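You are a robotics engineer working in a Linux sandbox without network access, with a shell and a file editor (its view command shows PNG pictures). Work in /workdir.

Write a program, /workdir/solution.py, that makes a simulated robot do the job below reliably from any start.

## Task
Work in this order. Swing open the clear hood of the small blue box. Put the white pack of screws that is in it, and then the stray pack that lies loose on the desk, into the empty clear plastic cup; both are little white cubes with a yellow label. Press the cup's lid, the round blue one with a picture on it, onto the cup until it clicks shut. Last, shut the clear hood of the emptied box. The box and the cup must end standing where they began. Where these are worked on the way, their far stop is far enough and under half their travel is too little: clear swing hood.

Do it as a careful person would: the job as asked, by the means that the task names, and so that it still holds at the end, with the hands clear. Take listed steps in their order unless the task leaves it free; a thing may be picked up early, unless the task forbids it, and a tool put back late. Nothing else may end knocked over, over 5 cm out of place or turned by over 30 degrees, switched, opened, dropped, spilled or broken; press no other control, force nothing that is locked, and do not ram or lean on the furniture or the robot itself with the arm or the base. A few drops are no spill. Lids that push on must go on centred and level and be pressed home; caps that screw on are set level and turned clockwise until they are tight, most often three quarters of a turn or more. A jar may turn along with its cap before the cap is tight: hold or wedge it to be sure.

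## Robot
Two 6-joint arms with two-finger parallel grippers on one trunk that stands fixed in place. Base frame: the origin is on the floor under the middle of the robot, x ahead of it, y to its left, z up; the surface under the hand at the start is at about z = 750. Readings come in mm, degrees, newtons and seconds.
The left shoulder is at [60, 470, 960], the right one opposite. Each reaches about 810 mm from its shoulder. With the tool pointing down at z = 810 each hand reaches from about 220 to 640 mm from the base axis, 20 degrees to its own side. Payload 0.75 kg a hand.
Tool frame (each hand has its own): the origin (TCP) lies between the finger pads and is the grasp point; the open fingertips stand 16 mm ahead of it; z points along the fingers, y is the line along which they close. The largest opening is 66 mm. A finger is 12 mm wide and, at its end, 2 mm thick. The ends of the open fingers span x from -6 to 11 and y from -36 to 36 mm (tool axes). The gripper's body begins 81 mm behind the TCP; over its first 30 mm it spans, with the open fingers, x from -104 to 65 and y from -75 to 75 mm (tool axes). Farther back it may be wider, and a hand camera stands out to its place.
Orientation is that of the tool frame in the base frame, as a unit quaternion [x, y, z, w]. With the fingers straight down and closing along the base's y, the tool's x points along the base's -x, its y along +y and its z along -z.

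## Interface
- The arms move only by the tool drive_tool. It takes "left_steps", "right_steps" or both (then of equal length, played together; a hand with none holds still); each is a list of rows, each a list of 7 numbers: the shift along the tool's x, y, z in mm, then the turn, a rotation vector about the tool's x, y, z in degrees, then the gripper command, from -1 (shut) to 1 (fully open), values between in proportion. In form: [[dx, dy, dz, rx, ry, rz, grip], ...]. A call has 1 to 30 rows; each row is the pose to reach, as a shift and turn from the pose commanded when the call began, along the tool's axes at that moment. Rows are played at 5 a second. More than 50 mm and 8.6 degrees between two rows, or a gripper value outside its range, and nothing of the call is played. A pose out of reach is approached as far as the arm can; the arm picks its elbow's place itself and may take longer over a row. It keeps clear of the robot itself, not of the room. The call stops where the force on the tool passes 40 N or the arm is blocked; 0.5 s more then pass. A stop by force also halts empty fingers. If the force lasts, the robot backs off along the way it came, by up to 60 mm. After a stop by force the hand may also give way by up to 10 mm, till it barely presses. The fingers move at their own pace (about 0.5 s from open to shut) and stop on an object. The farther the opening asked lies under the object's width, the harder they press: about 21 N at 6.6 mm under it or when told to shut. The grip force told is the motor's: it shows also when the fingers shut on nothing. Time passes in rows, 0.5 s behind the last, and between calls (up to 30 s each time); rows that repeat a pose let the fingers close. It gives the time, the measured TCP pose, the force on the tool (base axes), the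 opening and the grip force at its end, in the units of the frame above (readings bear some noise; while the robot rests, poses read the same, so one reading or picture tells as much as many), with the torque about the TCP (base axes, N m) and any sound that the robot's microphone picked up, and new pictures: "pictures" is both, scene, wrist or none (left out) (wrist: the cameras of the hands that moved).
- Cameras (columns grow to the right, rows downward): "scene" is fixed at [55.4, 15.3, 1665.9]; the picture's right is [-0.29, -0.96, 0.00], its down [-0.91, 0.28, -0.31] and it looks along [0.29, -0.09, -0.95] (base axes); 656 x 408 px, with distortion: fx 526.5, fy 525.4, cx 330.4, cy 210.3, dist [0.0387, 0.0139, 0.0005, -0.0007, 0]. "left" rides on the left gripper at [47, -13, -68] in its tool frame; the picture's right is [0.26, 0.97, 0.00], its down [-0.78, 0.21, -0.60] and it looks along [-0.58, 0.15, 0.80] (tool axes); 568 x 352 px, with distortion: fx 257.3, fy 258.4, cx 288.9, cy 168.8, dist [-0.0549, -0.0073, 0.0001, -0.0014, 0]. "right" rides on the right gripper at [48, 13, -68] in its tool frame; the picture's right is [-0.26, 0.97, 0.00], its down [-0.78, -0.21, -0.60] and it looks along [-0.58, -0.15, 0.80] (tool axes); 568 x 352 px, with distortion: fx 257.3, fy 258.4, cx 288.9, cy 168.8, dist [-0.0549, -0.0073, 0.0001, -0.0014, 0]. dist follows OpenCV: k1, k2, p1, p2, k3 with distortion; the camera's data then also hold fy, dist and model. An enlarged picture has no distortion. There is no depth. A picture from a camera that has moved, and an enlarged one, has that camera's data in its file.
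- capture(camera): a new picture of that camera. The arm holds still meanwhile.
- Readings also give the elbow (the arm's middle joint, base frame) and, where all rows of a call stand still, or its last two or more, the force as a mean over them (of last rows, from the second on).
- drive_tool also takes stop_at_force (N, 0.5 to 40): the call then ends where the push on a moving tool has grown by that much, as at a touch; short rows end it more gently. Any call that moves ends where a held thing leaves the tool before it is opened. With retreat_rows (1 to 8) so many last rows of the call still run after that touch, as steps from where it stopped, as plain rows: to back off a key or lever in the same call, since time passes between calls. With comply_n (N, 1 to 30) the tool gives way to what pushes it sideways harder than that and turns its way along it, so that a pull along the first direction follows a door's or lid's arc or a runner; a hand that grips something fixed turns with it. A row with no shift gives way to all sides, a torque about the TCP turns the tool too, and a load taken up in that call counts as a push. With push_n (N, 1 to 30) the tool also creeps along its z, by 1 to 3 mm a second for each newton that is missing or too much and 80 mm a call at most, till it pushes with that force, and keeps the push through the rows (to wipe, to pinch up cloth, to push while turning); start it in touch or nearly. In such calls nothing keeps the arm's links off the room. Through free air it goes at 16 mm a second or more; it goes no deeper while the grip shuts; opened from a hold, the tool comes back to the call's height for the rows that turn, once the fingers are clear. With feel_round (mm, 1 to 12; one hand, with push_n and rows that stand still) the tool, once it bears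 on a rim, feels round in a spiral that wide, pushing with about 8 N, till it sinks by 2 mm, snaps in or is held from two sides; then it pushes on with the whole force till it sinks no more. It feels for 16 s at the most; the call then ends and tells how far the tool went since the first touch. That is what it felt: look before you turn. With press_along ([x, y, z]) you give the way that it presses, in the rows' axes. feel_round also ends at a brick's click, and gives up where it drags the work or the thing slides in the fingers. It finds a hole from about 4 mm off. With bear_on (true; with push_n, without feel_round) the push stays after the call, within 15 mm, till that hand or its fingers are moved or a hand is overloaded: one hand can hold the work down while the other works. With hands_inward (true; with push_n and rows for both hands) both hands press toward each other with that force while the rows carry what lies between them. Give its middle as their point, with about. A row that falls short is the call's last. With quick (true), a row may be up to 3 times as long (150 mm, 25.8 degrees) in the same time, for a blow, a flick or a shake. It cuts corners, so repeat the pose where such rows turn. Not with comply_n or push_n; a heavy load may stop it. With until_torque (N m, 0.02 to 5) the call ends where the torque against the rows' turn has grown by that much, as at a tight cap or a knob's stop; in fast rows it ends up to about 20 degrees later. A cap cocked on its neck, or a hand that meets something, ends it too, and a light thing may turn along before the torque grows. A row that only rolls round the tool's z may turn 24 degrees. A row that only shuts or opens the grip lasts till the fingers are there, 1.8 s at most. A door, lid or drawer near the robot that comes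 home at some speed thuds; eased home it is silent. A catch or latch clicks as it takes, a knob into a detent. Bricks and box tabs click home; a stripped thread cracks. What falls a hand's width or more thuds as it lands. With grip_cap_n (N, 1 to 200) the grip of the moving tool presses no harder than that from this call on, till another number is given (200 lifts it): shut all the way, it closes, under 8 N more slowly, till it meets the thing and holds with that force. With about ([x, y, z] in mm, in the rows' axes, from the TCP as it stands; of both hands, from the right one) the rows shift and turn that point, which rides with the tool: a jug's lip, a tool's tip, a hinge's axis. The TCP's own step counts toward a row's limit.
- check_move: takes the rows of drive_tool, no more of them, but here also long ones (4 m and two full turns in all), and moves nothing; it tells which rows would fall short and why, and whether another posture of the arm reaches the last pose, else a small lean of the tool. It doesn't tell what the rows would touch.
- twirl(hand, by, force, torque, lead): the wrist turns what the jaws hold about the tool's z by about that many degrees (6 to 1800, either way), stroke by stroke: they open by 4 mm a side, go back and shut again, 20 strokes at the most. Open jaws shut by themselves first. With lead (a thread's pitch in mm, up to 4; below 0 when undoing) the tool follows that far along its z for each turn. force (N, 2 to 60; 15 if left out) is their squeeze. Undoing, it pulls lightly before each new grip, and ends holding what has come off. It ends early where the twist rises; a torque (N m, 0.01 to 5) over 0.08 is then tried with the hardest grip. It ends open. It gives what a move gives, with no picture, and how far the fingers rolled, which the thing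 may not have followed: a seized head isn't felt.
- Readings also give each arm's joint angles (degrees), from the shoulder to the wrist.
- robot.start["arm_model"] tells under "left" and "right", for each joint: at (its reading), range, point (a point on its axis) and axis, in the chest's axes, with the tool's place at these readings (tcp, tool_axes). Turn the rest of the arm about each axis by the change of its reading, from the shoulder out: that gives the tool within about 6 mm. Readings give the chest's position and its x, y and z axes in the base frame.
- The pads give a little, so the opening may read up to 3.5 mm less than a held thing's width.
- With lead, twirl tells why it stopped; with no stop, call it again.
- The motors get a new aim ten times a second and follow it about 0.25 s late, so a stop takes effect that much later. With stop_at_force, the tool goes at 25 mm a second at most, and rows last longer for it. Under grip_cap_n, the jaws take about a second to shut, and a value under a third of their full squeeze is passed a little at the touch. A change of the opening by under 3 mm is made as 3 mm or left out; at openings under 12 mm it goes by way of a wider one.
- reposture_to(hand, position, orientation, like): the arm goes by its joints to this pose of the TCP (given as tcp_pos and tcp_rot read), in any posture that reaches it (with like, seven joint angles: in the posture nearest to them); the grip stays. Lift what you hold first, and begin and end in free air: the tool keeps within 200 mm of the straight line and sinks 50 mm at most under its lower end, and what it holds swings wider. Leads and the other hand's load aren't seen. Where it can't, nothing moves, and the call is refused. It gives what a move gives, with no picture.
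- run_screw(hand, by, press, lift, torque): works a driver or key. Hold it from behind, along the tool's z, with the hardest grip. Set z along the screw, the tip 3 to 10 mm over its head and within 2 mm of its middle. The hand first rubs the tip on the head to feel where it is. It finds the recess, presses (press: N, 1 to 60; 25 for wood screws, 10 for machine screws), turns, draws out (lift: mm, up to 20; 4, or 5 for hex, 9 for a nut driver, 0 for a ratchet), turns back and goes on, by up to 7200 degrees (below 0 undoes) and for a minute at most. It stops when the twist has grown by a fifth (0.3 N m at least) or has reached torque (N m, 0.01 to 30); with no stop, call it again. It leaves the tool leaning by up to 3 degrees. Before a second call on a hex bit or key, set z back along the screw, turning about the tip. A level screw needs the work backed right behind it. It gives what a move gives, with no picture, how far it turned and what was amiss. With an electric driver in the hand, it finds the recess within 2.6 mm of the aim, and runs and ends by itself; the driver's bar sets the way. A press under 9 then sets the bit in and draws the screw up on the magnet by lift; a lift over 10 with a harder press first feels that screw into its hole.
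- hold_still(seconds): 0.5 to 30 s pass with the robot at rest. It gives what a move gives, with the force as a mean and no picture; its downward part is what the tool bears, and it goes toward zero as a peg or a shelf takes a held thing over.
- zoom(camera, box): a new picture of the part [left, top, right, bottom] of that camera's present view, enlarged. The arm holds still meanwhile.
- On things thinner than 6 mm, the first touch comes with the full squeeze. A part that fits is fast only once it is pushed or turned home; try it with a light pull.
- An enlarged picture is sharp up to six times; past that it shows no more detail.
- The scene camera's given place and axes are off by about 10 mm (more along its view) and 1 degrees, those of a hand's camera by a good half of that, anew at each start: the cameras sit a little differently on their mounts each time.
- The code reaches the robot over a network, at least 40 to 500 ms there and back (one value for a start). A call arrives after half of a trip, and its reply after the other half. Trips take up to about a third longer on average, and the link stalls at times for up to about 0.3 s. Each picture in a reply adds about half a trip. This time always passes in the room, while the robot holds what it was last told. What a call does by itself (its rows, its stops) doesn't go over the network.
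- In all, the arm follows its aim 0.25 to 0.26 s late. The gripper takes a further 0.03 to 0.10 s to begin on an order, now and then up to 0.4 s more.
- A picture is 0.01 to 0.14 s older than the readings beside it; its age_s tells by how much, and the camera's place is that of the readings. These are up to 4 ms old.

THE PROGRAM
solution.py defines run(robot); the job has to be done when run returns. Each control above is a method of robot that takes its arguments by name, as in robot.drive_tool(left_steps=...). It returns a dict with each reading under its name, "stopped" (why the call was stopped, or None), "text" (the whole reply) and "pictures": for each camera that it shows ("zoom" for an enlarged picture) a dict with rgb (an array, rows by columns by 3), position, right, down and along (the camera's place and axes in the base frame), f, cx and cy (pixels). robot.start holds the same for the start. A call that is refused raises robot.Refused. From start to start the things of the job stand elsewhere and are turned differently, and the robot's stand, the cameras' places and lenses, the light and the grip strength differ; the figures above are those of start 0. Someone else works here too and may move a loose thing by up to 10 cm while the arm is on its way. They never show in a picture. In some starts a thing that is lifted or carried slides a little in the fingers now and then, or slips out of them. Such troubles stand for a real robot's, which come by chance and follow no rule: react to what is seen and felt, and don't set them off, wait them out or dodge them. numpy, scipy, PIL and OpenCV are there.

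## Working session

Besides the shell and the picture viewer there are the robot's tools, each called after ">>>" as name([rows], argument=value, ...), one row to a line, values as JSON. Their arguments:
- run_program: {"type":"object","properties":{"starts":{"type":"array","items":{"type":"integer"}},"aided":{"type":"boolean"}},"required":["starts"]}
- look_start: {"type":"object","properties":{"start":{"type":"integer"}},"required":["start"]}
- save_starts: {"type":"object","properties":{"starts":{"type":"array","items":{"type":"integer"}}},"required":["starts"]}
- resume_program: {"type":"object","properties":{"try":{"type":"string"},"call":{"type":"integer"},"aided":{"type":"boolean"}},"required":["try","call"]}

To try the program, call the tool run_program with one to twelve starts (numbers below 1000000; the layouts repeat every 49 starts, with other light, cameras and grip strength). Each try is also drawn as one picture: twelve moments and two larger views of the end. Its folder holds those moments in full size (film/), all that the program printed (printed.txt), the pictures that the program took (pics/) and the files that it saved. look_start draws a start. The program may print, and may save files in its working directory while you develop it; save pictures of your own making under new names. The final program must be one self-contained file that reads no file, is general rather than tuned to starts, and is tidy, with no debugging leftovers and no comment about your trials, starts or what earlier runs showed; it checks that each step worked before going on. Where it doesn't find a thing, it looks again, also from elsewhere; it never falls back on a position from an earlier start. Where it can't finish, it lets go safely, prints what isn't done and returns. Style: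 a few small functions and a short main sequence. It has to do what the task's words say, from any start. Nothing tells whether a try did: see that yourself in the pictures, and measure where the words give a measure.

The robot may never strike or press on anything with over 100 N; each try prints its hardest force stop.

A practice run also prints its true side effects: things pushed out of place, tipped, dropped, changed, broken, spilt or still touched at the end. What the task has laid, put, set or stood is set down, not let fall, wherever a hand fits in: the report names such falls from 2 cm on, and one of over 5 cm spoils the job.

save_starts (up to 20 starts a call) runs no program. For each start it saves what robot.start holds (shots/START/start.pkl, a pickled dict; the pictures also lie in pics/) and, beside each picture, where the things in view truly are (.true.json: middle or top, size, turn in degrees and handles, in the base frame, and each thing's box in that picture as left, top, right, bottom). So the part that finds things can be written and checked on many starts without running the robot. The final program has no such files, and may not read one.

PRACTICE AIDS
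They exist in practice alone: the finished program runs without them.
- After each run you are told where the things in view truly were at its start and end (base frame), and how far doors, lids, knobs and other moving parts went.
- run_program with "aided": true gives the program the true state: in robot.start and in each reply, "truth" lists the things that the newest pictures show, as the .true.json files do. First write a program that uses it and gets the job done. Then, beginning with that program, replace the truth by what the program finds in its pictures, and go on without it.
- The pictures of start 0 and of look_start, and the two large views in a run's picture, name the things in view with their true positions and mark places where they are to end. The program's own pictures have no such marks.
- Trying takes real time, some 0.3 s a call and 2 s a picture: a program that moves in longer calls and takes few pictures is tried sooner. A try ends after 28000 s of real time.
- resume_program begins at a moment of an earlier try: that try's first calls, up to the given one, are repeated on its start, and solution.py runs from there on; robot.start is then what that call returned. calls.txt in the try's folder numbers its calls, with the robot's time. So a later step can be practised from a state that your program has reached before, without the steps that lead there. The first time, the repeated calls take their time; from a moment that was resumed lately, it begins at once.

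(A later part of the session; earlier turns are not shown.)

```bash
cd /workdir && cat src/e_job*
```

```text
# ---------------------------------------------------------------- finding things and ways to them

class Job:
    """The two hands, what each thing may look like, where it was last seen, and where it has to end."""

    def __init__(self, robot):
        self.robot, self.things, self.homes, self.misses, self.troubles = robot, {}, {}, [], 0
        self.wanted = {"box": [BOX], "lid": [LID, FALLEN], "cup": [CUP], "stray": [PACK]}
        self.first_views = None     # the scene as it was at the start
        self.untouched = True       # the box's pack has not been reached for yet
        self.left, self.right = Hand(robot, "left"), Hand(robot, "right")

    def use(self, hand):
        (self.right if hand is self.left else self.left).park()
        return hand

    def others(self, *names):
        return [thing for name, thing in self.things.items() if name not in names]

    def place(self, name, pos, kind=None):
        kind = kind or self.things[name].kind
        self.things[name] = self.things[name]._replace(kind=kind, pos=at_height(pos, kind.level))

    def see(self, hand, name, radius=20):
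        sight = hand.sight(self.things[name], radius)
        if sight is None:
            self.misses.append((name, self.things[name].pos))
        self.things[name] = must(sight, f"the {name} is not where it was")
        return sight


def scene_views(job, centres):
    overview = View(job.robot.capture(camera="scene")["pictures"]["scene"])
    return [View(job.robot.zoom(camera="scene", box=overview.window(centre, 160))["pictures"]["zoom"])
            for centre in centres]


def overlook(job, point):
    """Bring the nearer hand to where its camera has a point well in view."""
    hand = job.use(job.left if point[1] >= 0 else job.right)
    rot = attitude(hand.bearing(point))
    hand.travel(at_height(point, CRUISE + 80) + 150 * backward(rot), rot)
    return hand


def hand_views(job, centres):
    return [overlook(job, centre).look(centre, 160) for centre in centres]


def search(job, viewer):
    """The best sight of each wanted thing on the whole desk, or None if one of them does not show."""
    centres = [vec(x, y, DESK + 50) for y in (200, 0, -200, -400) for x in (290, 490)]
    views, found = viewer(job, centres), {}
    job.first_views = job.first_views or views
    for name, kinds in job.wanted.items():
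        if name in found:
            continue
        avoid, shown = [sight for other, sight in found.items() if (name, other) != ("pack", "box")], views
        if PALE in kinds and viewer is scene_views:     # much of the clutter has a pack's bare outline
            shown = [view.changes(first, job.others()) for view, first in zip(views, job.first_views)]
        elif PALE in kinds:
            kinds = [PACK]
        sights = [recognise(view, kind, centre, 145, avoid, 0.7 if viewer is scene_views else 3)
                  for view, centre in zip(shown, centres) for kind in kinds]

        def merit(sight):
            missed = sum(apart(sight.pos, pos) < 45 for missing, pos in job.misses if missing == name)
            return sight.match * 0.8 ** missed - min(apart(sight.pos, job.things.get(name, sight).pos), 100) / 800

        sight = max(sights, key=merit)
        log('survey', name, sight.kind.level, sight.pos, np.array(sorted(s.match for s in sights)[-6:]) * 100, TRUTH(job.robot, sight)) #DBG
        if sight.match < sight.kind.least:
            print(f"The {name} does not show.")
            return None
        if sight.kind is LID and "stand" in job.things and apart(sight.pos, job.things["cup"].pos) < 40:
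            name, sight = "cup", sight._replace(kind=SEALED)        # the lid lies on the cup and hides it
        level = turn([0, 0, heading(sight.rot[:, 0])])
        found[name] = sight._replace(pos=at_height(sight.pos, sight.kind.level), rot=level)
    return found


def survey(job, viewer):
    """Find the things, if need be with the hands' cameras, and set their places right by a close look at the box."""
    found = must(search(job, viewer) or viewer is scene_views and search(job, hand_views), "a thing is not to be seen")
    before = job.things
    job.things = {name: thing for name, thing in before.items() if name not in job.wanted} | found
    if "stray" in found:
        job.wanted["stray"] = [PALE, TIPPED]
    shift = view_box(job).pos - found.pop("box").pos
    for name, sight in found.items():
        job.place(name, sight.pos + shift)
    if "pack" in found:     # the packs look alike; they are told apart by the one that has stayed put
        twins = job.things["pack"], job.things["stray"]
        job.things["pack"], job.things["stray"] = min(twins, twins[::-1], key=lambda pair: min(
            apart(pair[0].pos, before["pack"].pos), apart(pair[1].pos, before["stray"].pos)))
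    job.homes.setdefault("cup", job.see(overlook(job, job.things["cup"].pos), "cup", 60).pos)


def backward(rot):
    """The level direction away from where a hand's camera looks."""
    return unit(at_height(rot[:, 0], 0))


def choose(job, hand, name, places, rots, opening, slide=0):
    """The first of the roomiest attitudes in which the hand brings its fingertips to each place, clear of other things.

    It comes down wide open, and may have to slide up from so far back. After trouble it makes do with less room.
    """
    narrow, wide, ways = hull(opening) + TIP, hull(OPEN) + TIP, []
    for rot in rots:
        tcps = [place - rot @ TIP for place in places]
        overs = [hand.drawn_in(over, rot) for tcp in tcps for over in (tcp - 38 * rot[:, 2], at_height(tcp, CRUISE))]
        bodies = [tcp + back * backward(rot) + narrow @ rot.T for tcp in tcps for back in {0, slide}]
        room = clearance(np.concatenate(bodies + [over + wide @ rot.T for over in overs]), job.others(name))
        if room > 7 - 1.5 * job.troubles:
            stretched = max(hand.span(tcp, rot) for tcp in tcps) > SPAN[0]
            ways.append((-(min(room, 16) // 4), stretched, rot, tcps + overs))
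    ways.sort(key=lambda way: way[:2])
    return next((rot for _, _, rot, tcps in ways if all(hand.reaches(tcp, rot) for tcp in tcps)), None)


def attitudes(hand, point, pitches, yaws=range(0, 360, 15)):
    """Attitudes in the order of liking: upright first, and facing away from the shoulder."""
    bearing = hand.bearing(point)
    pairs = [((yaw - bearing + 180) % 360 - 180, pitch) for yaw in yaws for pitch in pitches]
    pairs.sort(key=lambda pair: abs(pair[0]) + 10 * abs(pair[1]))
    return [attitude(bearing + yaw, pitch) for yaw, pitch in pairs if abs(yaw) <= 120]


def home_in(job, hand, name, rot, distances):
    """Come down on a thing along the fingers, looking at it from each of these distances."""
    first = job.things[name].pos - distances[0] * rot[:, 2]
    wider = first + 0.4 * (distances[0] - 50) * backward(rot)       # shows more, unless a load hides it
    hand.travel(wider if not hand.load and hand.reaches(wider, rot) else first, rot)
    thing = job.see(hand, name, 55)
    for distance in distances[1:]:
        hand.move(hand.drawn_in(thing.pos - distance * rot[:, 2], rot), rot)
        thing = job.see(hand, name)
    return thing


def on_box(box, x, z, y=0):
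    """A point measured from the middle of the hood's axis."""
    return box.pos + box.rot @ [x, y, HINGE + z]


def free_spots(job, name, near, room):
    """Places on the desk before the box with this much room round them, the near and roomy ones first.

    After trouble the order is stirred, so that a bad choice is not repeated.
    """
    corner = at_height(job.things["box"].pos, DESK)
    spots = [corner + [x, y, 0] for x in range(-170, -49, 20) for y in range(-400, 1, 20)]
    rated = [(spot, clearance(spot, job.others(name))) for spot in spots]
    rated.sort(key=lambda pair: apart(pair[0], near) - 3 * min(pair[1], 85) + np.random.uniform(0, 30 * job.troubles))
    return [spot for spot, free in rated if free > room]


# ---------------------------------------------------------------- taking and setting down

SLIDE = 24.0                # how far beside a round thing the fingers come down


def close_on(job, hand, name, force):
    """Shut the fingers on a thing and note how it sits in them."""
    thing = job.things[name]
    width = hand.grip(0, force)
    must(thing.kind.width - 8 < width < thing.kind.width + 3, f"the {name} is not in the fingers")
    hand.load = Load(name, (thing.pos - hand.pos) @ hand.rot, width, -np.degrees(np.arcsin(hand.rot[2, 0])))


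def release(job, hand):
    """Open the fingers and lift them, off a round thing sideways first; it is taken to stand where it was held."""
    name, offset = hand.load[:2]
    job.place(name, hand.pos + hand.rot @ offset)
    hand.load = None
    hand.grip(min(hand.width + 16, OPEN))
    if not job.things[name].kind.square:
        hand.move(hand.pos + SLIDE * backward(hand.rot), step=5)
    hand.move(hand.pos + 40 * UP, step=8)
    hand.opening = OPEN


def way_to(job, hand, name, pitches, thing=None):
    """The attitude in which to take a thing, or one that would lie so; a pack is taken by two of its sides."""
    thing = thing or job.things[name]
    yaws = heading(thing.rot[:, 0]) + np.arange(0, 360, 90 if thing.kind.square else 15)
    tips = at_height(thing.pos, max(thing.kind.top - 11, DESK + 2))
    return choose(job, hand, name, [tips], attitudes(hand, tips, pitches, yaws),
                  min(thing.kind.width + 18, OPEN), 0 if thing.kind.square else SLIDE)


def spot_for(job, hand, kind):
    """A spot where the right hand can take this hand's load from above: its pose there, and this hand's attitude."""
    name, pitch = hand.load.name, hand.load.pitch
    for most, lean, spot in product((50, 38), (0, 15), free_spots(job, name, hand.pos, 55)):
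        rot = choose(job, hand, name, [spot + 10 * UP], attitudes(hand, spot, [min(pitch, most)]), OPEN)
        if rot is not None:
            thing = Sight(kind, at_height(spot, kind.level), turn([0, 0, heading(rot[:, 1])]), (), 1)
            if way_to(job, job.right, name, [lean], thing) is not None:
                return thing, rot
    raise Trouble(f"there is no room for the {name}")


def set_down(job, hand):
    name, offset = hand.load[:2]
    kind = job.things[name].kind
    thing, rot = spot_for(job, hand, PACK if kind is BOXED else FALLEN if name == "lid" else kind)
    place = thing.pos + 2 * UP - rot @ offset
    hand.travel(place + 25 * UP, rot)
    hand.move(place, rot, 6)
    must(hand.pos[2] < place[2] + 8, f"something lies under the {name}")
    job.things[name] = thing
    release(job, hand)


def pinch(job, hand, name, rot, depth, force):
    """Take a round thing by its rim; the fingers come down beside it and slide in level.

    If it does not show from there, a second look from above has to bear out that it is still in its place.
    """
    hand.opening = OPEN
    aside, depth = SLIDE * backward(rot), min(depth, job.things[name].kind.level - DESK - 2)
    for distances in ((110, 55), (55,)):
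        thing = home_in(job, hand, name, rot, distances)
        hand.move(thing.pos + aside + 8 * UP - rot @ TIP, rot)
        hand.move(thing.pos + aside - depth * UP - rot @ TIP, rot, 6, within=1.5)
        beside = hand.sight(thing, 10)
        if beside:
            thing = job.things[name] = beside
            break
        if len(distances) > 1:
            hand.move(hand.pos + 30 * UP, rot, 8)
    hand.move(thing.pos - depth * UP - rot @ TIP, rot, 5)
    close_on(job, hand, name, force)
    return thing


# ---------------------------------------------------------------- the hood

ASTRIDE = 60.0              # the fingers' opening on the hood, so that opening them fully frees it
# The hand's leans in a twist; the arch's shape lets it open best when upright and shut best when leant back.
OPENING, SHUTTING = np.linspace(24, 8, 6), np.linspace(18, 45, 10)


def arch(angle):
    return outline(np.insert(ARCH, 1, 0, 1), 240)[:, 0] @ turn([0, angle, 0]).T


def stance(job, least):
    """How the left hand gets at the hood, one finger before it and one behind, leaning back by least or more.

    Gives a function to the tool's pose from the fingertips' place and their lean.
    """
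    box = job.things["box"]
    for pitch in range(0, 21, 2):
        def pose(x, z, lean, pitch=pitch):
            rot = box.rot @ turn([0, -lean, 0]) @ attitude(-90, pitch)
            return on_box(box, x, z) - rot @ TIP, rot

        if job.left.reaches(*pose(0, 22, least), SPAN[0] + 0.7 * pitch):
            break
    return pose


def before_box(job, thing, margin):
    """Would the left hand meet this thing while it works the hood, or reaches into the full box?"""
    box = job.things["box"]
    poses = [stance(job, SHUTTING[0])(-13, 13, SHUTTING[-1])]
    if in_box(job, "pack"):
        poses.append((on_box(box, -24, -14), box.rot @ attitude(0, 57)))
    return min(gap(pos + (hull(OPEN) + TIP) @ rot.T, thing) for pos, rot in poses) < margin


def view_box(job):
    """Look at the box from the side, where the hood's angle shows."""
    hand = job.use(job.left)
    hand.opening = OPEN
    fresh = apart(hand.pos, job.things["box"].pos) > 100
    for offset in ([-100, 0, 200], [-20, 0, 122])[not fresh:]:
        rot = job.things["box"].rot @ turn([0, -25, 0]) @ attitude(-90)
        hand.travel(on_box(job.things["box"], 0, -15) - rot @ offset, rot)
        box = job.see(hand, "box", 85 if fresh else 30)
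    return box


def twist_hood(job, leans, pushes):
    """Set the fingers astride the hood, slide the box home, and turn the hood past its catch, bearing down on it."""
    hand, box, place = job.left, job.things["box"], stance(job, min(leans))
    points = arch(box.extra[0] + leans[0])
    level = max(z for z in np.arange(0, 35, 0.5) if np.ptp(points[points[:, 2] > z, 0]) > ASTRIDE)
    chord = points[points[:, 2] > level, 0]

    def pose(lean, above=0, shift=0):
        x, _, z = turn([0, -lean, 0]) @ [(chord.min() + chord.max()) / 2, 0, level + above]
        pos, rot = place(x, z, lean)
        return pos + shift, rot

    hand.opening = ASTRIDE
    hand.move(*pose(leans[0], 55))
    hand.move(*pose(leans[0], 5), 8)
    hand.follow([pose(leans[0])] * 2, 10)
    log('touch', leans[0], hand.pos - pose(leans[0])[0], hand.width, vec(*hand.reply['left_contact_force'])) #DBG
    must(abs(hand.pos[2] - pose(leans[0])[0][2]) < 8, "the hood is not between the fingers")
    way = job.homes.setdefault("box", box.pos) - box.pos
    hand.follow([pose(leans[0], 0, part * way) for part in easing(np.linalg.norm(way) / 4)], 13)
    job.place("box", box.pos + way)
    with suppress(Trouble):     # a catch that gives can stop the arm; the next look tells what came of it
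        for lean, push in zip(leans, np.minimum(pushes[0] + 2.5 * np.arange(len(leans)), pushes[1])):
            hand.follow([pose(lean, 0, way)], push)
            log('twist', lean, push, hand.pos - pose(lean, 0, way)[0], hand.width, vec(*hand.reply['left_contact_force']), STATE(job.robot)[:1]) #DBG
< truncated lines 314-359 >
...od(job):
    if before_box(job, job.things["cup"], 10):
        bring_cup(job)
    pushes = iter([(17, 33), (23, 36), (23, 38)])
    for _ in range(10):
        angle = view_box(job).extra[0]
        job.left.clicked &= angle < 8
        if job.left.clicked and apart(job.things["box"].pos, job.homes["box"]) < 15:
            return
        if angle > 12:
            roll_hood(job, -8, -8 - min(45, angle + 3))
        else:
            twist_hood(job, SHUTTING, must(next(pushes, None), "the hood's catch does not take"))
    raise Trouble("the hood does not shut")


# ---------------------------------------------------------------- the packs

ANY_PITCH = (0, 15, -15, 22, -22, 30, -30, 40, -40, 50, -50)


def in_box(job, name):
    """Is a pack in the box, or so close before it that it has to be taken from the front?"""
    if name not in job.things:
        return job.untouched
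    x, y, _ = (job.things[name].pos - job.things["box"].pos) @ job.things["box"].rot
    return -75 < x < 35 and abs(y) < 35


def aim_at_label(hand, pack):
    """How far a pack is from where it was thought to be, by its label as the hand sees it on its way in."""
    view = hand.look(pack.pos - 10 * UP, 45)
    label = max((snap(view, label_model, pack.pos + pack.rot @ [0, y, z], pack.rot, [1.5, 6, 3, 2, 2, 2], 14)
                 for y, z in product((-10, -5, 0, 5, 10), (-4, 0, 4))), key=lambda sight: sight.match)
    log('label', label.pos - pack.pos, turn_of(label.rot @ pack.rot.T), label.match) #DBG
    return label.pos - pack.pos if label.match > 0.5 else np.zeros(3)


def draw_out(job, hand, name):
    """Reach in under the open hood, over the tray's rim, and draw the pack out."""
    box = home_in(job, hand, "box", job.things["box"].rot @ attitude(0, 30), (150, 105))
    if job.things.setdefault(name, box).kind is not TIPPED:
        job.place(name, job.things[name].pos, BOXED)
    job.wanted[name], job.untouched = [PALE, TIPPED], False
    pack, box = job.see(hand, name, 25), box._replace(pos=hand.recall(BOX))
    x, y, _ = (pack.pos - box.pos) @ box.rot
    log('pack in box', x, y, heading(box.rot.T @ pack.rot[:, 0])) #DBG
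    rot = box.rot @ attitude(0, 57)
    grasp = on_box(box, min(x - 2, -6), -23, y) - rot @ [0, 0, 16]
    hand.opening = 40
    hand.move(grasp - 75 * rot[:, 2], rot)
    hand.move(grasp - 35 * rot[:, 2], rot)
    shift = aim_at_label(hand, pack)
    grasp, job.things[name] = grasp + shift, pack._replace(pos=pack.pos + shift)
    hand.move(grasp - 27 * rot[:, 2], rot, 6, within=1.2)
    hand.move(grasp, rot, 6)
    close_on(job, hand, name, 16)
    hand.move(grasp - 60 * rot[:, 2] + 2 * UP, rot, 6)
    hand.move(hand.pos + 70 * UP, box.rot @ attitude(0, 45))


def unbox(job, name):
    """Take a pack from the box's front with the left hand, and set it on the desk for the right one."""
    if job.things["box"].extra[0] < HOOD_TRAVEL - 7:
        open_hood(job)
    bring_cup(job)
    hand, box = job.use(job.left), job.things["box"]
    if apart(job.things.get(name, box).pos, box.pos) < 40:
        draw_out(job, hand, name)
    else:
        take_pack(job, hand, name, box.rot @ attitude(0, 30))
    set_down(job, hand)


def take_pack(job, hand, name, rot):
    job.use(hand)
    hand.opening = OPEN
    pack = home_in(job, hand, name, rot, (160, 90, 45))
    rot = turn([0, 0, (heading(pack.rot[:, 0]) - heading(rot[:, 1]) + 45) % 90 - 45]) @ rot
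    grasp = at_height(pack.pos, pack.kind.top - 11) - rot @ TIP
    hand.opening = 44
    hand.move(grasp - 20 * rot[:, 2], rot, within=1.5)
    hand.move(grasp, rot, 6)
    close_on(job, hand, name, 16)
    hand.move(grasp - 45 * rot[:, 2] + 5 * UP, rot, 8)


def move_pack(job, name):
    """Fetch a pack from where it lies awkwardly to a free spot."""
    for hand in (job.right, job.left):
        rot = way_to(job, hand, name, ANY_PITCH)
        if rot is not None:
            take_pack(job, hand, name, rot)
            return set_down(job, hand)


def shows_in_cup(job, hand, name):
    """Does a look into the cup bear out that this pack lies in it? The second pack covers the first."""
    cup = job.things["cup"] = hand.sight(job.things["cup"], 35) or job.things["cup"]
    view = hand.look(cup.pos - 35 * UP, 45)
    first, second = (recognise(view, kind, cup.pos, 8, lean=8).match for kind in STACKED)
    log('incup', first, second, STATE(job.robot)) #DBG
    return max(first, second) > PALE.least and (name == "pack" or second > first - 0.05)


def lower_into_cup(job, hand, rot):
    """Let the held pack go inside the cup's mouth, as deep as the fingers fit."""
    cup = home_in(job, hand, "cup", rot, (105, 55))
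    hand.move(cup.pos + 20 * UP - rot @ TIP, rot, within=1.5)
    hand.move(cup.pos - 4 * UP - rot @ TIP, rot, 6)
    hand.load = None
    hand.grip(hand.width + 7)
    hand.move(cup.pos + 30 * UP - rot @ TIP, rot, 8)


def put_in_cup(job, name):
    if in_box(job, name):
        unbox(job, name)
    bring_cup(job)
    hand = job.right
    if way_to(job, hand, name, ANY_PITCH[:3]) is None:
        move_pack(job, name)
    take_pack(job, hand, name, must(way_to(job, hand, name, ANY_PITCH[:3]), f"there is no way to the {name}"))
    rot = over_cup(job)
    with suppress(Slip):        # it may have fallen into the cup all the same
        lower_into_cup(job, hand, rot)
    hand.opening = OPEN
    hand.travel(job.things["cup"].pos + 62 * UP + 35 * backward(rot), rot)
    must(shows_in_cup(job, hand, name), f"the {name} is not in the cup")
    del job.things[name], job.wanted[name]


# ---------------------------------------------------------------- the cup and its lid

def over_cup(job):
    return must(way_to(job, job.right, "cup", (0, 10)), "there is no way to the cup")


def way_for_cup(job, start, end):
    """The hand that can carry the cup low from one spot to another, and its attitude for that."""
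    way = np.linspace(at_height(start, DESK), at_height(end, DESK), 13)
    if clearance(way[2:-2], job.others("cup")) > job.things["cup"].kind.radius:
        for pitch, hand in product((0, 10, 20, 30), (job.right, job.left)):
            rot = choose(job, hand, "cup", way[::6] + 80 * UP, attitudes(hand, start, [pitch]), OPEN, SLIDE)
            if rot is not None:
                return end, hand, rot
    return None


def route_for_cup(job, spots):
    """The legs by which the cup gets to one of these spots: straight, or else with a stop between."""
    start = job.things["cup"].pos
    routes = [[spot] for spot in spots]
    routes += [[stop, spot] for spot in spots[:2] for stop in free_spots(job, "cup", (start + spot) / 2, 55)[:25]]
    legs = ([way_for_cup(job, *ends) for ends in zip([start] + route, route)] for route in routes)
    return must(next(filter(all, legs), None), "there is no way for the cup")


def carry_cup(job, spot, hand, rot, measured=False):
    """Carry the cup low to a spot. The hands differ a little about places, so a measured way is kept as it is."""
    before, cup = job.things["cup"], pinch(job, job.use(hand), "cup", rot, 10, 8)
    start = hand.pos
    way = at_height(spot - (before if measured and apart(before.pos, cup.pos) < 40 else cup).pos, 0)
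    hand.move(start + 15 * UP, rot, 5)
    hand.move(start + way + 15 * UP, rot, 10)
    hand.move(start + way, rot, 4)
    release(job, hand)
    must(apart(home_in(job, hand, "cup", rot, [55]).pos, cup.pos + way) < 15, "the cup is not where it was set")


def suits_cup(job, spot, pitches, margin):
    """On this spot, could the right hand get at the cup, and would it leave the box and the stray pack free?"""
    def stray_free():
        return any(way_to(trial, hand, "stray", ANY_PITCH) is not None for hand in (job.right, job.left))

    trial = copy(job)
    trial.things = dict(job.things)
    trial.place("cup", spot)
    if before_box(job, trial.things["cup"], margin) or way_to(trial, job.right, "cup", pitches) is None:
        return False
    if "stray" not in job.things or stray_free():
        return True
    del trial.things["cup"]
    return not stray_free()


def bring_cup(job):
    """Stand the cup where it suits, with some play, unless it does so where it is."""
    cup, play = job.things["cup"], (vec(6, 10, 0), vec(-8, -4, 0), vec(5, -8, 0))
    if not suits_cup(job, cup.pos, (0, 10), 14):
        spots = (spot for spot in free_spots(job, "cup", cup.pos, 65)
                 if all(suits_cup(job, spot + shift, [0], 20) for shift in play))
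        for leg in route_for_cup(job, list(islice(spots, 6))):
            carry_cup(job, *leg)


def way_home(job):
    """The way from the cup to where it began, measured in the scene camera if that shows it both now and then."""
    job.use(job.left).park()
    cup = job.things["cup"]
    way = job.homes["cup"] - cup.pos
    now = recognise(scene_views(job, [cup.pos])[0], cup.kind, cup.pos, 80, lean=0.7)
    then = max((recognise(view, CUP, now.pos + way, 45, lean=0.7) for view in job.first_views),
               key=lambda sight: sight.match)
    log('way home', way, then.pos - now.pos, now.match, then.match) #DBG
    return at_height(then.pos - now.pos if all(s.match > s.kind.least for s in (now, then)) else way, 0)


def return_cup(job, early=False):
    """Stand the cup where it began; early, only if it leaves the way to the hood free there."""
    for _ in range(4):
        cup = job.things["cup"]
        home = cup.pos + way_home(job)
        if apart(home, cup.pos) < 15 or early and before_box(job, cup._replace(pos=home), 24):
            return
        carry_cup(job, *route_for_cup(job, [home])[0], measured=True)
    raise Trouble("the cup does not get back to where it began")


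def lay_lid(job):
    """Take the lid and lay it on the cup, centred and level."""
    bring_cup(job)
    hand = job.use(job.right)
    hand.clicked = False
    ways = ([way_to(job, hand, name, [pitch]) for name in ("lid", "cup")] for pitch in (0, 10, 20, 30))
    ways = (way for way in ways if all(rot is not None for rot in way))
    rot, above = must(next(ways, None), "there is no way for the lid")
    cup = home_in(job, hand, "cup", above, (90, 35))
    lid = pinch(job, hand, "lid", rot, 9, 16)
    if lid.kind is LID:
        job.things["stand"] = lid._replace(kind=STAND)
    hand.move(hand.pos + 30 * UP, rot, 6)
    cup = cup._replace(pos=hand.recall(CUP))
    hand.travel(cup.pos + 45 * UP, above)
    middle = hand.pos + hand.rot @ hand.load.offset
    held = snap(hand.look(middle, 45), lid_model, middle, hand.rot @ rot.T, [3, 3, 3, 5, 5, .01], 12)
    log('held', (held.pos - hand.pos) @ hand.rot, hand.load.offset, turn_of(held.rot), held.match) #DBG
    must(held.match > LID.least, "the lid has shifted in the fingers")
    rot = turn(np.degrees(np.cross(above @ hand.rot.T @ held.rot[:, 2], UP))) @ above
    seat = at_height(cup.pos, SEALED.level + 1.5) - rot @ hand.rot.T @ (held.pos - hand.pos)
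    hand.move(seat + 12 * UP, rot, 6, within=1)
    hand.move(seat, rot, 3)
    hand.follow([(seat, rot)] * 2, 7)
    log('probe', hand.pos - seat, vec(*hand.reply['right_contact_force'])) #DBG
    must(hand.pos[2] > seat[2] - 6, "the cup is not under the lid")
    hand.move(hand.pos + 1.5 * UP)      # let go under load, the lid could spring off
    log('lid', hand.pos - seat, vec(*hand.reply['right_contact_force']), hand.width, STATE(job.robot)) #DBG
    release(job, hand)
    del job.things["lid"]
    job.place("cup", cup.pos, SEALED)


def take_lid_off(job):
    """Take a lid that lies badly on the cup and set it on the desk."""
    hand, rot = job.use(job.right), over_cup(job)
    job.things["lid"] = job.things["cup"]
    job.place("cup", pinch(job, hand, "lid", rot, 9, 16).pos, CUP)
    hand.move(hand.pos + 30 * UP, rot, 6)
    set_down(job, hand)


def press_lid(job):
    """Press on the middle of the lid with the fingertips, harder and harder, till it clicks."""
    hand, rot = job.use(job.right), over_cup(job)
    touch = home_in(job, hand, "cup", rot, [50]).pos - rot @ TIP
    hand.opening = 30
    hand.move(touch + 15 * UP, rot, within=1.5)
    hand.move(touch + 3 * UP, rot, 4)
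    for push in (4, 8, 12, 16, 19, 22, 25, 27, 29, 31):
        hand.follow([(touch, rot)] * 2, push)
        log('press', push, hand.pos - touch, vec(*hand.reply['right_contact_force']), STATE(job.robot)[-2:]) #DBG
        if hand.clicked:
            break
    hand.follow([(touch, rot)] * 2, 4)
    hand.move(touch + 40 * UP, rot, 8)
    hand.opening = OPEN


def shut_cup(job):
    hand = job.right
    if job.things["cup"].kind is SEALED and not hand.clicked:
        take_lid_off(job)
    if job.things["cup"].kind is CUP:
        lay_lid(job)
        if not hand.clicked:
            press_lid(job)
    must(hand.clicked, "the lid does not click")
    job.wanted = {"box": [BOX], "cup": [SEALED]}
    home_in(job, hand, "cup", over_cup(job), [50])


# ---------------------------------------------------------------- the job

def let_go(job, hand):
    """Set down what a hand still holds, and take the hand away."""
    if hand.load and hand.load.name == "cup":
        hand.move(at_height(hand.pos, job.things["cup"].kind.level - (hand.rot @ hand.load.offset)[2]), step=4)
        release(job, hand)
    if not hand.load and hand.opening == 0 and hand.width > 2:
        hand.grip(min(hand.width + 10, OPEN))
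    if hand.pos[2] < CRUISE - 30:
        with suppress(Trouble):
            hand.move(hand.pos - 60 * hand.rot[:, 2], step=8)
    if hand.load:
        set_down(job, hand)
    hand.opening = OPEN
    hand.park()


def attempt(job, step):
    """Do a step; after trouble clear the hands, find the things anew, by turns with other cameras, and try again."""
    job.troubles = 0
    for viewer in (None if job.things else scene_views, scene_views, scene_views, hand_views, scene_views, hand_views):
        try:
            if viewer:
                let_go(job, job.left)
                let_go(job, job.right)
                survey(job, viewer)
            step(job)
            return True
        except Exception as trouble:        # also a refused call, or a fit that has no solution
            print("Trouble:", trouble)
            job.troubles += 1
            log('TROUBLE', trouble, STATE(job.robot)) #DBG
    return False


def run(robot):
    job = Job(robot)
    steps = [("open the hood", open_hood),
             ("put the box's pack into the cup", lambda job: put_in_cup(job, "pack")),
             ("put the stray pack into the cup", lambda job: put_in_cup(job, "stray")),
             ("press the lid onto the cup", shut_cup),
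             ("bring the cup back", lambda job: return_cup(job, early=True)),
             ("shut the hood", shut_hood),
             ("leave the cup where it began", return_cup)]
    while steps and attempt(job, steps[0][1]):
        steps.pop(0)
    for hand in (job.left, job.right):
        with suppress(Exception):
            let_go(job, hand)
    print("Not done: " + ", ".join(words for words, _ in steps) if steps else "Done.")
```

```bash
cd /workdir && sed -n 310,362p src/e_job.py; cat src/d_hand.py src/dev.py
```

```text
    with suppress(Trouble):     # a catch that gives can stop the arm; the next look tells what came of it
        for lean, push in zip(leans, np.minimum(pushes[0] + 2.5 * np.arange(len(leans)), pushes[1])):
            hand.follow([pose(lean, 0, way)], push)
            log('twist', lean, push, hand.pos - pose(lean, 0, way)[0], hand.width, vec(*hand.reply['left_contact_force']), STATE(job.robot)[:1]) #DBG
            if hand.clicked and leans is SHUTTING:
                break
            if hand.width > OPEN - 3:
                hand.opening = ASTRIDE - 3
    hand.follow([(hand.pos, hand.rot)] * 2, 0)      # fingers that open under load would wedge on the hood
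    log('eased', hand.width, STATE(job.robot)[:1]) #DBG
    hand.grip(OPEN)
    log('freed', hand.width, STATE(job.robot)[:1]) #DBG
    hand.move(hand.pos - 50 * hand.rot[:, 2], step=8)


def roll_hood(job, first, last):
    """Take the loose hood along with the shut fingertips, from one angle off the upright to another."""
    hand, place = job.left, stance(job, 18)
    points = arch(job.things["box"].extra[0])
    radius = np.interp(first, np.degrees(np.arctan2(points[:, 0], points[:, 2])), np.linalg.norm(points, axis=1))

    def pose(angle, above):
        x, _, z = turn([0, angle, 0]) @ UP * (radius + above)
        return place(x, z, 25)

    hand.opening = 0
    hand.move(*pose(first, 35))
    hand.move(*pose(first, 4), 7)
    hand.follow([pose(angle, -5) for angle in np.r_[first, np.linspace(first, last, 15)]], 0)
    log('roll', last, hand.pos - pose(last, 0)[0], vec(*hand.reply['left_contact_force']), STATE(job.robot)[:1]) #DBG
    hand.move(*pose(last, 8), 6)
    hand.move(at_height(hand.pos, DESK + 135))


def open_hood(job):
    bring_cup(job)
    pushes, at_stop = iter([(14, 22), (18, 26), (22, 28), (22, 30)]), False
    for _ in range(10):
        angle = view_box(job).extra[0]
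        if at_stop and angle > HOOD_TRAVEL - 7:
            return
        at_stop = angle > HOOD_TRAVEL - 25
        if angle < 9:
            twist_hood(job, OPENING, must(next(pushes, None), "the hood's catch does not give"))
        else:
            roll_hood(job, 6, 6 + min(45, HOOD_TRAVEL + 10 - angle))
    raise Trouble("the hood does not open")


def shut_hood(job):
    if before_box(job, job.things["cup"], 10):
        bring_cup(job)
    pushes = iter([(17, 33), (23, 36), (23, 38)])


# ---------------------------------------------------------------- hands

def hull(opening):
    """Points on the outside of a hand, from between its fingertips, in the tool's axes."""
    fingers = [(x, way * (opening / 2 + y), 16 - back) for back in range(0, 97, 8) for way in (1, -1)
               for x in (8.2 + 0.21 * back, max(-1.7 - 0.35 * back, -29)) for y in (0, min(1.5 + 0.41 * back, 24))]
    camera = product((38, 55), range(-26, 27, 13), [-64])
    body = [(x, y, z) for x in np.linspace(-104, 65, 14) for z in (-81, -130)
            for y in np.linspace(-1, 1, 11) * np.interp(x, (-104, -26, 26, 65), (26, 75, 75, 30))]
    wrist = product((-45, 0, 45), (-45, 0, 45), range(-150, -251, -25))
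    return np.array([*fingers, *camera, *body, *wrist]) - TIP


def gap(points, thing):
    """How far these points keep from a thing, taken as a round or square column."""
    kind, beyond = thing.kind, np.abs((points - thing.pos) @ thing.rot)[..., :2] - thing.kind.square
    beside = np.linalg.norm(np.maximum(beyond, 0), axis=-1) + kind.square - kind.width / 2
    return np.maximum(beside, points[..., 2] - kind.top).min()


def clearance(points, things):
    """How far these points keep from the things and from the arms' stand."""
    return min([(points[..., ::2] - MOUNT).max(-1).min()] + [gap(points, thing) for thing in things])


def in_tool(view, pos, rot):
    """A view in the axes of a tool that has this pose."""
    return view.moved(-rot.T @ pos, rot.T)


# What a hand holds: its name, its place in the tool's axes, its width, and the hand's pitch when it took it.
Load = namedtuple("Load", "name offset width pitch")


class Hand(Arm):
    """An arm with its camera. Its own fingers tell it how the camera sits, and the things how the joints do."""

    def __init__(self, robot, side):
        self.pictures, self.mount = [], None
        self.seen, self.last, self.clues = {}, None, []
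        super().__init__(robot, side)
        self.camera = in_tool(View(robot.start["pictures"][side]), *self.reading)

    def read(self, reply):
        super().read(reply)
        picture = (reply.get("pictures") or {}).get(self.side)
        if picture and self.width > OPEN - 1:
            self.pictures.append(picture)
            self.mount, self.pictured = None, self.reading

    def grip(self, opening, force=200):
        self.last = None
        return super().grip(opening, force)

    def in_room(self, view):
        """A view given in the tool's axes, from where the camera truly is."""
        if self.mount is None:
            blend = np.mean([picture["rgb"] for picture in self.pictures], 0)
            fingers = in_tool(View({**self.pictures[-1], "rgb": blend}), *self.pictured)
            self.mount = max((snap(fingers, finger_model, vec(*shift), np.eye(3), [6, 6, 6, .4, .4, .4], 12)
                              for shift in product((-9, 0, 9), (-9, 0, 9), (-7, 7))), key=lambda sight: sight.match)
            log(self.side, 'mount', len(self.pictures), self.mount.pos, self.mount.match) #DBG
        return in_tool(view, self.mount.pos, self.mount.rot).moved(self.pos, self.rot)

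    def look(self, point, radius):
        box = self.in_room(self.camera).window(point, radius)
        picture = self.robot.zoom(camera=self.side, box=box)["pictures"]["zoom"]
        return self.in_room(in_tool(View(picture), *self.reading))

    def learn(self, sight):
        """Fit the joints' offsets to all sights so far: things stand upright at a known height, and stay put.

        A sight is kept as a matrix that gives the thing's place and tilt from the offsets and a 1.
        """
        kind, turning = sight.kind, self.jacobian[3:]
        slope = np.r_[self.jacobian[:3] + np.cross(np.radians(turning.T), sight.pos - self.pos).T, turning[:2]]
        tilt = np.degrees(np.cross(UP, sight.rot[:, 2]))[:2]
        form = np.c_[slope, np.r_[sight.pos - kind.level * UP, tilt] - slope @ self.offsets]
        self.clues += list(form[2:] / [[1.5], [kind.lean], [kind.lean]])
        if self.last is kind:
            drift = (form - self.seen[kind.name])[:2]
            if np.linalg.norm(drift @ np.r_[self.offsets, 1]) < 3 + np.linalg.norm(drift[:, :6] * PLAY):
                self.clues += list(drift / 0.8)
        self.seen[kind.name], self.last = form, kind
        before, clues = self.rot, np.r_[self.clues, np.eye(6, 7) / PLAY[:, None]]
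        self.offsets = least_squares(lambda offsets: clues @ np.r_[offsets, 1], self.offsets, loss="soft_l1").x
        self.locate()
        return sight._replace(pos=self.recall(kind), rot=turn([0, 0, heading(self.rot @ before.T @ sight.rot[:, 0])]))

    def recall(self, kind):
        """Where this hand saw such a thing last, by all that it knows now."""
        return at_height(self.seen[kind.name] @ np.r_[self.offsets, 1], kind.level)

    def sight(self, thing, radius=20):
        """Where a thing is now, if it is near where it was; just where it is expected, a fainter sight will do."""
        sight = recognise(self.look(thing.pos, thing.kind.radius + radius), thing.kind, thing.pos, radius)
        log(self.side, 'sight', sight.kind.name, sight.pos, turn_of(sight.rot), sight.extra, sight.match) #DBG
        if sight.match < thing.kind.least * (0.8 if apart(sight.pos, thing.pos) < 10 else 1):
            return None
        sight = self.learn(sight)
        log('   ->', sight.pos, 'off', self.offsets, TRUTH(self.robot, sight)) #DBG
        return sight

    def travel(self, pos, rot):
        """Go up, across and down to near a pose; to and from its parking place the arm swings round drawn in."""
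        watch = {"pictures": "wrist"} if len(self.pictures) < 7 else {}
        if apart(self.pos, pos) > 40 or np.linalg.norm(turn_of(rot @ self.rot.T)) > 30:
            if self.pos[2] < CRUISE - 10:
                self.move(self.drawn_in(at_height(self.pos, CRUISE), self.rot))
            near, far = sorted((self.pos, pos), key=lambda point: apart(point, self.shoulder))
            if apart(near, self.shoulder) < 280 and abs(self.bearing(far) - self.bearing(near)) > 15:
                corner = self.shoulder + 290 * unit(at_height(far - self.shoulder, 0)) + 50 * UP
                self.swing(corner, attitude(self.bearing(far)), **watch)
            self.swing(self.drawn_in(at_height(pos, max(pos[2], CRUISE)), rot), rot, **watch)
        self.move(self.drawn_in(pos, rot), rot, 30)

    def park(self):
        """Take the hand aside, out of the scene camera's and the other arm's way."""
        place = self.shoulder + (vec(200, -30, 80) if self.side == "left" else vec(220, -130, 80))
        if np.linalg.norm(self.pos - place) > 20:
            self.travel(place, attitude(self.bearing(place)))


# ---- practice wrapper
import pickle as _pickle, io as _io, traceback as _tb, builtins as _bi
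_run = run
_REC = []
_LOG = _io.StringIO()
def log(*a):
    with np.printoptions(precision=1, suppress=True, linewidth=200):
        _bi.print('[%d]' % (len(_REC) - 1), *[round(float(x), 2) if isinstance(x, (float, np.floating)) else x for x in a], file=_LOG)
def _pack(r):
    r = dict(r)
    r['pictures'] = {c: {**p, 'rgb': cv2.imencode('.png', np.ascontiguousarray(p['rgb']), [cv2.IMWRITE_PNG_COMPRESSION, 1])[1]} for c, p in (r.get('pictures') or {}).items()}
    return r
class _Proxy:
    def __init__(s, robot):
        s._r = robot; s.start = robot.start; s.Refused = robot.Refused
        _REC.append(('start', {}, robot.start))
    def __getattr__(s, n):
        f = getattr(s._r, n)
        def g(**kw):
            r = f(**kw); _REC.append((n, kw, {**r, 'pictures': {c: dict(p) for c, p in (r.get('pictures') or {}).items()}}))
            if r.get('stopped'): log('STOPPED', r['stopped'])
            for l in r['text'].split('\n'):
                if 'sound' in l or 'heard' in l: log('SOUND', l)
            return r
        return g
def run(robot):
    try:
        _run(_Proxy(robot))
    except Exception:
        print(_tb.format_exc()[-700:])
    finally:
        _pickle.dump([(n, k, _pack(r)) for n, k, r in _REC], open('rec.pkl', 'wb'))
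        open('log.txt', 'w').write(_LOG.getvalue())
```

```bash
cd /workdir && cat src/b_see.py src/c_things.py
```

```text
# ---------------------------------------------------------------- pictures

# Short straight pieces (n, 2, 3) of a thing's outline that show in a channel of the picture. They are
# "signed" if the channel is higher on their inner side; a change by "faint" counts as half an edge.
Edges = namedtuple("Edges", "pieces channel signed faint weight")
Sight = namedtuple("Sight", "kind pos rot extra match")


class View:
    """A picture without distortion, in log brightness, with its camera's place and axes."""

    def __init__(self, picture):
        self.place = vec(*picture["position"])
        self.axes = np.array([picture[name] for name in ("right", "down", "along")], float)
        self.focal = vec(picture["f"], picture.get("fy", picture["f"]))
        self.centre = vec(picture["cx"], picture["cy"])
        rgb = np.ascontiguousarray(picture["rgb"])
        if picture.get("dist") is not None:
            lens = np.r_[np.c_[np.diag(self.focal), self.centre], [[0, 0, 1]]]
            rgb = cv2.undistort(rgb, lens, vec(*picture["dist"]))
        self.size = vec(*rgb.shape[1::-1])
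        self.light = light = np.log(cv2.GaussianBlur(rgb.astype(np.float32), (0, 0), 0.8) + 20)
        self.channels = {"grey": light.mean(2), "blue": light[..., 2] - light[..., :2].mean(2),
                         "red": light[..., 0]}

    def moved(self, pos, rot):
        """The same picture with its camera carried along by a turn and a shift."""
        view = copy(self)
        view.place, view.axes = pos + rot @ self.place, self.axes @ rot.T
        return view

    def changes(self, earlier, kept):
        """The same picture, blank wherever an earlier one shows the same, except round the kept things."""
        change = cv2.GaussianBlur(np.abs(self.light - earlier.light).max(2), (0, 0), 3) > 0.1
        shown = cv2.dilate(change.astype(np.uint8), np.ones((int(30 * self.scale(kept[0].pos)),) * 2))
        for thing in kept:
            cv2.circle(shown, np.int32(self.pixel(thing.pos)), int(60 * self.scale(thing.pos)), 1, -1)
        view = copy(self)
        view.channels = {name: np.where(shown, channel, np.float32("nan")) for name, channel in self.channels.items()}
        return view

    def pixel(self, points):
        local = (points - self.place) @ self.axes.T
        return local[..., :2] / np.maximum(local[..., 2:], 1) * self.focal + self.centre

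    def scale(self, point):
        """Pixels per mm at a point."""
        return self.focal[0] / max((point - self.place) @ self.axes[2], 1)

    def window(self, point, radius):
        """The part of the picture around a point, for zoom."""
        half = np.minimum(radius * self.scale(point), self.size / 2)
        middle = np.clip(self.pixel(point), half, self.size - half)
        return [int(v) for v in np.r_[middle - half, middle + half]]

    def sample(self, channel, pixels):
        return cv2.remap(self.channels[channel], pixels.astype(np.float32), None, cv2.INTER_LINEAR,
                         borderValue=np.nan)


def outline(corners, count):
    """A line through the corners in short pieces; counterclockwise, its inner side is the enclosed one."""
    corners = np.array(corners, float)
    run = np.r_[0, np.cumsum(np.linalg.norm(np.diff(corners, axis=0), axis=1))]
    marks = np.linspace(0, run[-1], count + 1)
    points = np.stack([np.interp(marks, run, c) for c in corners.T], -1)
    return np.stack([points[:-1], points[1:]], 1)


def circle(radius, z):
    angles = np.linspace(0, 2 * np.pi, 61)
    points = np.c_[radius * np.cos(angles), radius * np.sin(angles), z + 0 * angles]
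    return np.stack([points[:-1], points[1:]], 1)


def rectangle(x, y, z, corner):
    """The straight sides of a rounded rectangle with these half sizes."""
    half = np.r_[outline([[corner - x, -y, z], [x - corner, -y, z]], 14),
                 outline([[x, corner - y, z], [x, y - corner, z]], 14)]
    return np.r_[half, half * [-1, -1, 1]]


def alignment(slope, edges):
    """Slopes (complex) as marks up to 1 long; those of unsigned edges point to twice their angle."""
    power = 1 if edges.signed else 2
    slope = np.where(np.isfinite(slope), slope, 0)
    return slope ** power / (np.abs(slope) ** power + edges.faint ** power)


def scan(view, shape, around, radius, yaws, avoid):
    """The best few poses of a shape that lies level near a point, found in a straightened top view."""
    cell = max(0.5, 1 / view.scale(around))
    size = max(apart(edges.pieces, [0, 0]).max() for edges in shape) + 2
    marks = np.arange(-radius - size, radius + size, cell)
    plane = np.stack([*np.meshgrid(marks, marks), np.zeros((len(marks),) * 2)], -1) + around
    pixels, maps = view.pixel(plane), np.zeros((len(yaws), *plane.shape[:2]), np.float32)
    for edges in shape:
        down, right = np.gradient(view.sample(edges.channel, pixels))
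        field = alignment(2 * (right + 1j * down), edges)
        for total, yaw in zip(maps, yaws):
            ends = edges.pieces @ turn([0, 0, yaw]).T
            normal = unit(ends[:, 1] - ends[:, 0]) @ [1j, -1, 0]
            kernel = np.zeros((2 * int(size / cell) + 1,) * 2, complex)
            spots = np.rint(ends.mean(1)[:, 1::-1] / cell).astype(int) + len(kernel) // 2
            np.add.at(kernel, tuple(spots.T), normal ** (2 - edges.signed) * edges.weight / len(ends))
            total += sum(cv2.filter2D(part(field), -1, part(kernel), borderType=0) for part in (np.real, np.imag))
    maps = gaussian_filter(maps, (0, 0.8 / cell, 0.8 / cell))
    maps[:, apart(plane, around) > radius] = -1
    for other in avoid:
        maps[:, apart(plane, other.pos) < other.kind.radius] = -1
        if other.kind.name == "lid":
            maps[:, apart(pixels, view.pixel(other.pos)) < other.kind.radius * view.scale(other.pos)] = -1
    poses = []
    for _ in range(3):
        yaw, row, column = np.unravel_index(maps.argmax(), maps.shape)
        poses.append((plane[row, column], turn([0, 0, yaws[yaw]])))
        maps[:, apart(plane, plane[row, column]) < 6] = -1
    return poses


def snap(view, model, pos, rot, spread, reach, extra=()):
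    """Pull a model's outline onto the edges within reach (pixels) of it.

    model(eye, *extra) lists its Edges as seen from a place in its own axes. spread says how sure
    the given values are: x, y, z, the three turns and the extra ones.
    """
    spread, eye = vec(*spread), (view.place - pos) @ rot

    def state(x):
        x = x * spread
        return pos + x[:3], turn(x[3:6]) @ rot, extra + x[6:]

    def drawn(x):
        p, r, more = state(x)
        return view.pixel(np.concatenate([edges.pieces for edges in model(eye, *more)]) @ r.T + p)

    shape, x = model(eye, *extra), np.zeros(len(spread))
    cuts = np.cumsum([len(edges.pieces) for edges in shape])[:-1]
    for width in np.geomspace(reach, 1.2, 9):
        ends = drawn(x)
        middle, along = ends.mean(1), unit(ends[:, 1] - ends[:, 0] + 1e-9)
        normal, steps = along[:, ::-1] * [1, -1], np.linspace(-2, 2, 25) * width
        probes = middle[:, None] + steps[:, None] * normal[:, None]
        pull, trust, match = [], [], 0
        for edges, at, n, a in zip(shape, *(np.split(v, cuts) for v in (probes, normal, along))):
            across, lengthwise = (view.sample(edges.channel, at + d[:, None])
                                  - view.sample(edges.channel, at - d[:, None]) for d in (n, a))
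            mark = np.maximum(alignment(across + 1j * lengthwise, edges).real, 0)
            near = np.exp(-0.5 * (steps / width) ** 2)
            share = np.nan_to_num(mark * across ** 2) * near
            pull.append(share @ steps / (share.sum(1) + 1e-9))
            trust.append((mark * near).max(1) * edges.weight * 100 / len(at))
            match += edges.weight * np.mean(alignment(across + 1j * lengthwise, edges).real @ near) / near.sum()
        pull, trust = np.concatenate(pull), np.concatenate(trust)
        slopes = np.array([((drawn(x + d) - ends).mean(1) * normal).sum(1) for d in 0.01 * np.eye(len(x))]) * 100
        step = 0 * x
        for _ in range(4):
            weighted = slopes * trust / (width ** 2 + 4 * (pull - step @ slopes) ** 2)
            step = np.linalg.solve(weighted @ slopes.T + np.eye(len(x)), weighted @ pull - x)
        x = x + step
    return Sight(None, *state(x), match)


# ---------------------------------------------------------------- what the things look like

HINGE = 30.0                # the hood's axis above the tray's rim
HOOD_TRAVEL = 72.0
# The shut hood's arch from its lip to its back edge, (x, z) from the axis.
ARCH = np.array([(-35.9, -26.2), (-36.4, -10), (-35.9, 0), (-34.8, 10), (-32.3, 20.2), (-27.7, 29.3), (-20.5, 35.3),
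                 (-12.3, 38.9), (-5, 39.4), (3, 38.4), (12.3, 35.3), (20.5, 31.3), (28.7, 25.2), (34.8, 17.2),
                 (36.9, 10), (35.9, 2), (30.7, -4.5)])


def facing(pieces, inner, eye):
    """The pieces, run so that a point lies on their inner side as seen from the eye."""
    side = (np.cross(pieces[:, 1] - pieces[:, 0], inner - pieces[:, 0]) * (eye - pieces[:, 0])).sum(1)
    return np.where(side[:, None, None] > 0, pieces, pieces[:, ::-1])


def finger_model(eye):
    """The dark open fingers, in the tool's axes."""
    sides = ([[15.3, 48.9, -18], [8.5, 35.2, 15]], [[7.5, 33, 16], [-1, 33, 16]], [[-2, 33.1, 15], [-13.5, 36.1, -18]])
    pieces = [facing(outline(np.multiply(side, [1, way, 1]), count), vec(3, 34.5 * way, 5), eye)[:, ::-1]
              for way in (1, -1) for side, count in zip(sides, (14, 8, 14))]
    return [Edges(np.concatenate(pieces), "grey", True, 0.1, 1)]


def pack_model(eye):
    return [Edges(rectangle(12.85, 12.85, 0, 3), "grey", True, 0.06, 1)]


def pale_pack_model(eye):
    """A pack on any ground; on a white one it may be the darker of the two."""
    return [Edges(rectangle(12.85, 12.85, 0, 3), "grey", False, 0.03, 1)]


def tipped_pack_model(eye):
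    return [Edges(rectangle(12.85, 10.85, 0, 3), "grey", False, 0.03, 1)]


def upturned_label_model(eye):
    return [Edges(rectangle(11.7, 9.8, 0, 2)[:, ::-1], "blue", True, 0.05, 1)]


def label_model(eye):
    """The yellow label on a pack's front, from the middle of its top."""
    sides = outline([[-13, 11.7, -15], [-13, 11.7, -2], [-13, -11.7, -2], [-13, -11.7, -15]], 30)
    return [Edges(facing(sides, vec(-13, 0, -11), eye)[:, ::-1], "blue", True, 0.1, 1)]


def cup_model(eye):
    return [Edges(circle(27.2, 0), "grey", False, 0.015, 0.65), Edges(circle(18.8, -88), "grey", False, 0.015, 0.35)]


def lid_model(eye):
    return [Edges(circle(19.25, 0), "red", True, 0.04, 0.3), Edges(circle(23.15, 0), "red", True, 0.04, 0.3),
            Edges(circle(31.45, -2), "blue", True, 0.04, 0.4)]


def glaring_lid_model(eye):
    """The lid with a lamp mirrored in its flat top: a white disc in a blue rim."""
    return [Edges(circle(28.9, 0), "red", True, 0.1, 0.5), Edges(circle(28.9, 0)[:, ::-1], "blue", True, 0.04, 0.5)]


def box_model(eye, angle=0.0):
    """The blue tray and hinge pins, and the clear hood swung open by an angle."""
    hinge, side = HINGE * UP, 5.5 * unit(np.cross([0, 1, 0], eye - HINGE * UP))
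    pins = [facing(outline([[0, 32 * way, HINGE], [0, 38 * way, HINGE]], 5) + side * k, hinge, eye)
            for way in (1, -1) for k in (1, -1)]
    arches = [outline(np.insert(ARCH, 1, y, 1), 36) for y in (-38.5, 38.5)]
    ends = [outline([[x, -36, z], [x, 36, z]], count) for (x, z), count in zip(ARCH[[0, -1]], (18, 13))]
    cheeks = [outline([[-35.8, y, -24.4], [-14.4, y, -11.8]], 12) for y in (-38, 38)]
    hood = [Edges(np.concatenate(part) @ turn([0, angle, 0]).T + hinge, "grey", False, 0.02, weight)
            for part, weight in ((arches, 0.18), (ends, 0.11), (cheeks, 0.18))]
    return [Edges(rectangle(39.4, 36.8, 0, 6) + [7, 0, 0], "blue", True, 0.04, 0.4),
            Edges(np.concatenate(pins), "blue", True, 0.04, 0.13), *hood]


# level: the height of a model's origin; top: of the thing; yaws and extras: what is tried first;
# least: the match that counts as seen; lean: how well a sight tells the upright, in degrees.
Kind = namedtuple("Kind", "name models level top radius width square yaws extras least lean")
PACK = Kind("pack", [pack_model], DESK + 21.5, DESK + 22, 18, 26, 10, range(-45, 45, 10), [()], 0.6, 20)
BOXED = PACK._replace(level=PACK.level + 4)
PALE = PACK._replace(models=[pale_pack_model], least=0.64)
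STACKED = [PALE._replace(level=DESK + 42), PALE._replace(level=DESK + 64)]      # in the tapering cup
TIPPED = PALE._replace(models=[tipped_pack_model, upturned_label_model], level=DESK + 25.5, top=DESK + 26,
                       yaws=range(-90, 90, 10))
CUP = Kind("cup", [cup_model], DESK + 89.5, DESK + 90, 28, 54, 0, [0], [()], 0.4, 1.0)
LID = Kind("lid", [lid_model, glaring_lid_model], DESK + 116, DESK + 116, 32, 63, 0, [0], [()], 0.5, 0.4)
FALLEN = LID._replace(level=DESK + 7, top=DESK + 7)
STAND = LID._replace(top=DESK + 108, radius=18, width=36)
SEALED = LID._replace(name="shut cup", level=DESK + 93, top=DESK + 93)
BOX = Kind("box", [box_model], DESK + 8, DESK + 82, 55, 84, 35, range(-24, 25, 6),
           [(angle,) for angle in range(0, 73, 9)], 0.35, 1.5)


def recognise(view, kind, near, radius, avoid=(), lean=3.0):
    """The best sight of a thing near a point; its match tells whether it is there at all."""
    near, reach = at_height(near, kind.level), np.clip(2.5 * view.scale(near), 3, 14)

    def best(starts):
        fits = [(snap(view, model, pos, rot, [5, 5, 1.5, lean, lean, 6] + [12] * len(extra), reach, extra), model)
                for model, pos, rot, extra in starts]
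        return max(fits, key=lambda fit: fit[0].match)

    def level_part(model):
        return [edges for edges in model(500 * UP) if np.abs(edges.pieces[..., 2]).max() < 5]

    sight, model = best((model, pos, rot, extra) for model in kind.models for extra in kind.extras[::4]
                        for pos, rot in scan(view, level_part(model), near, radius, kind.yaws, avoid))
    return best((model, sight.pos, sight.rot, extra) for extra in kind.extras)[0]._replace(kind=kind)
```

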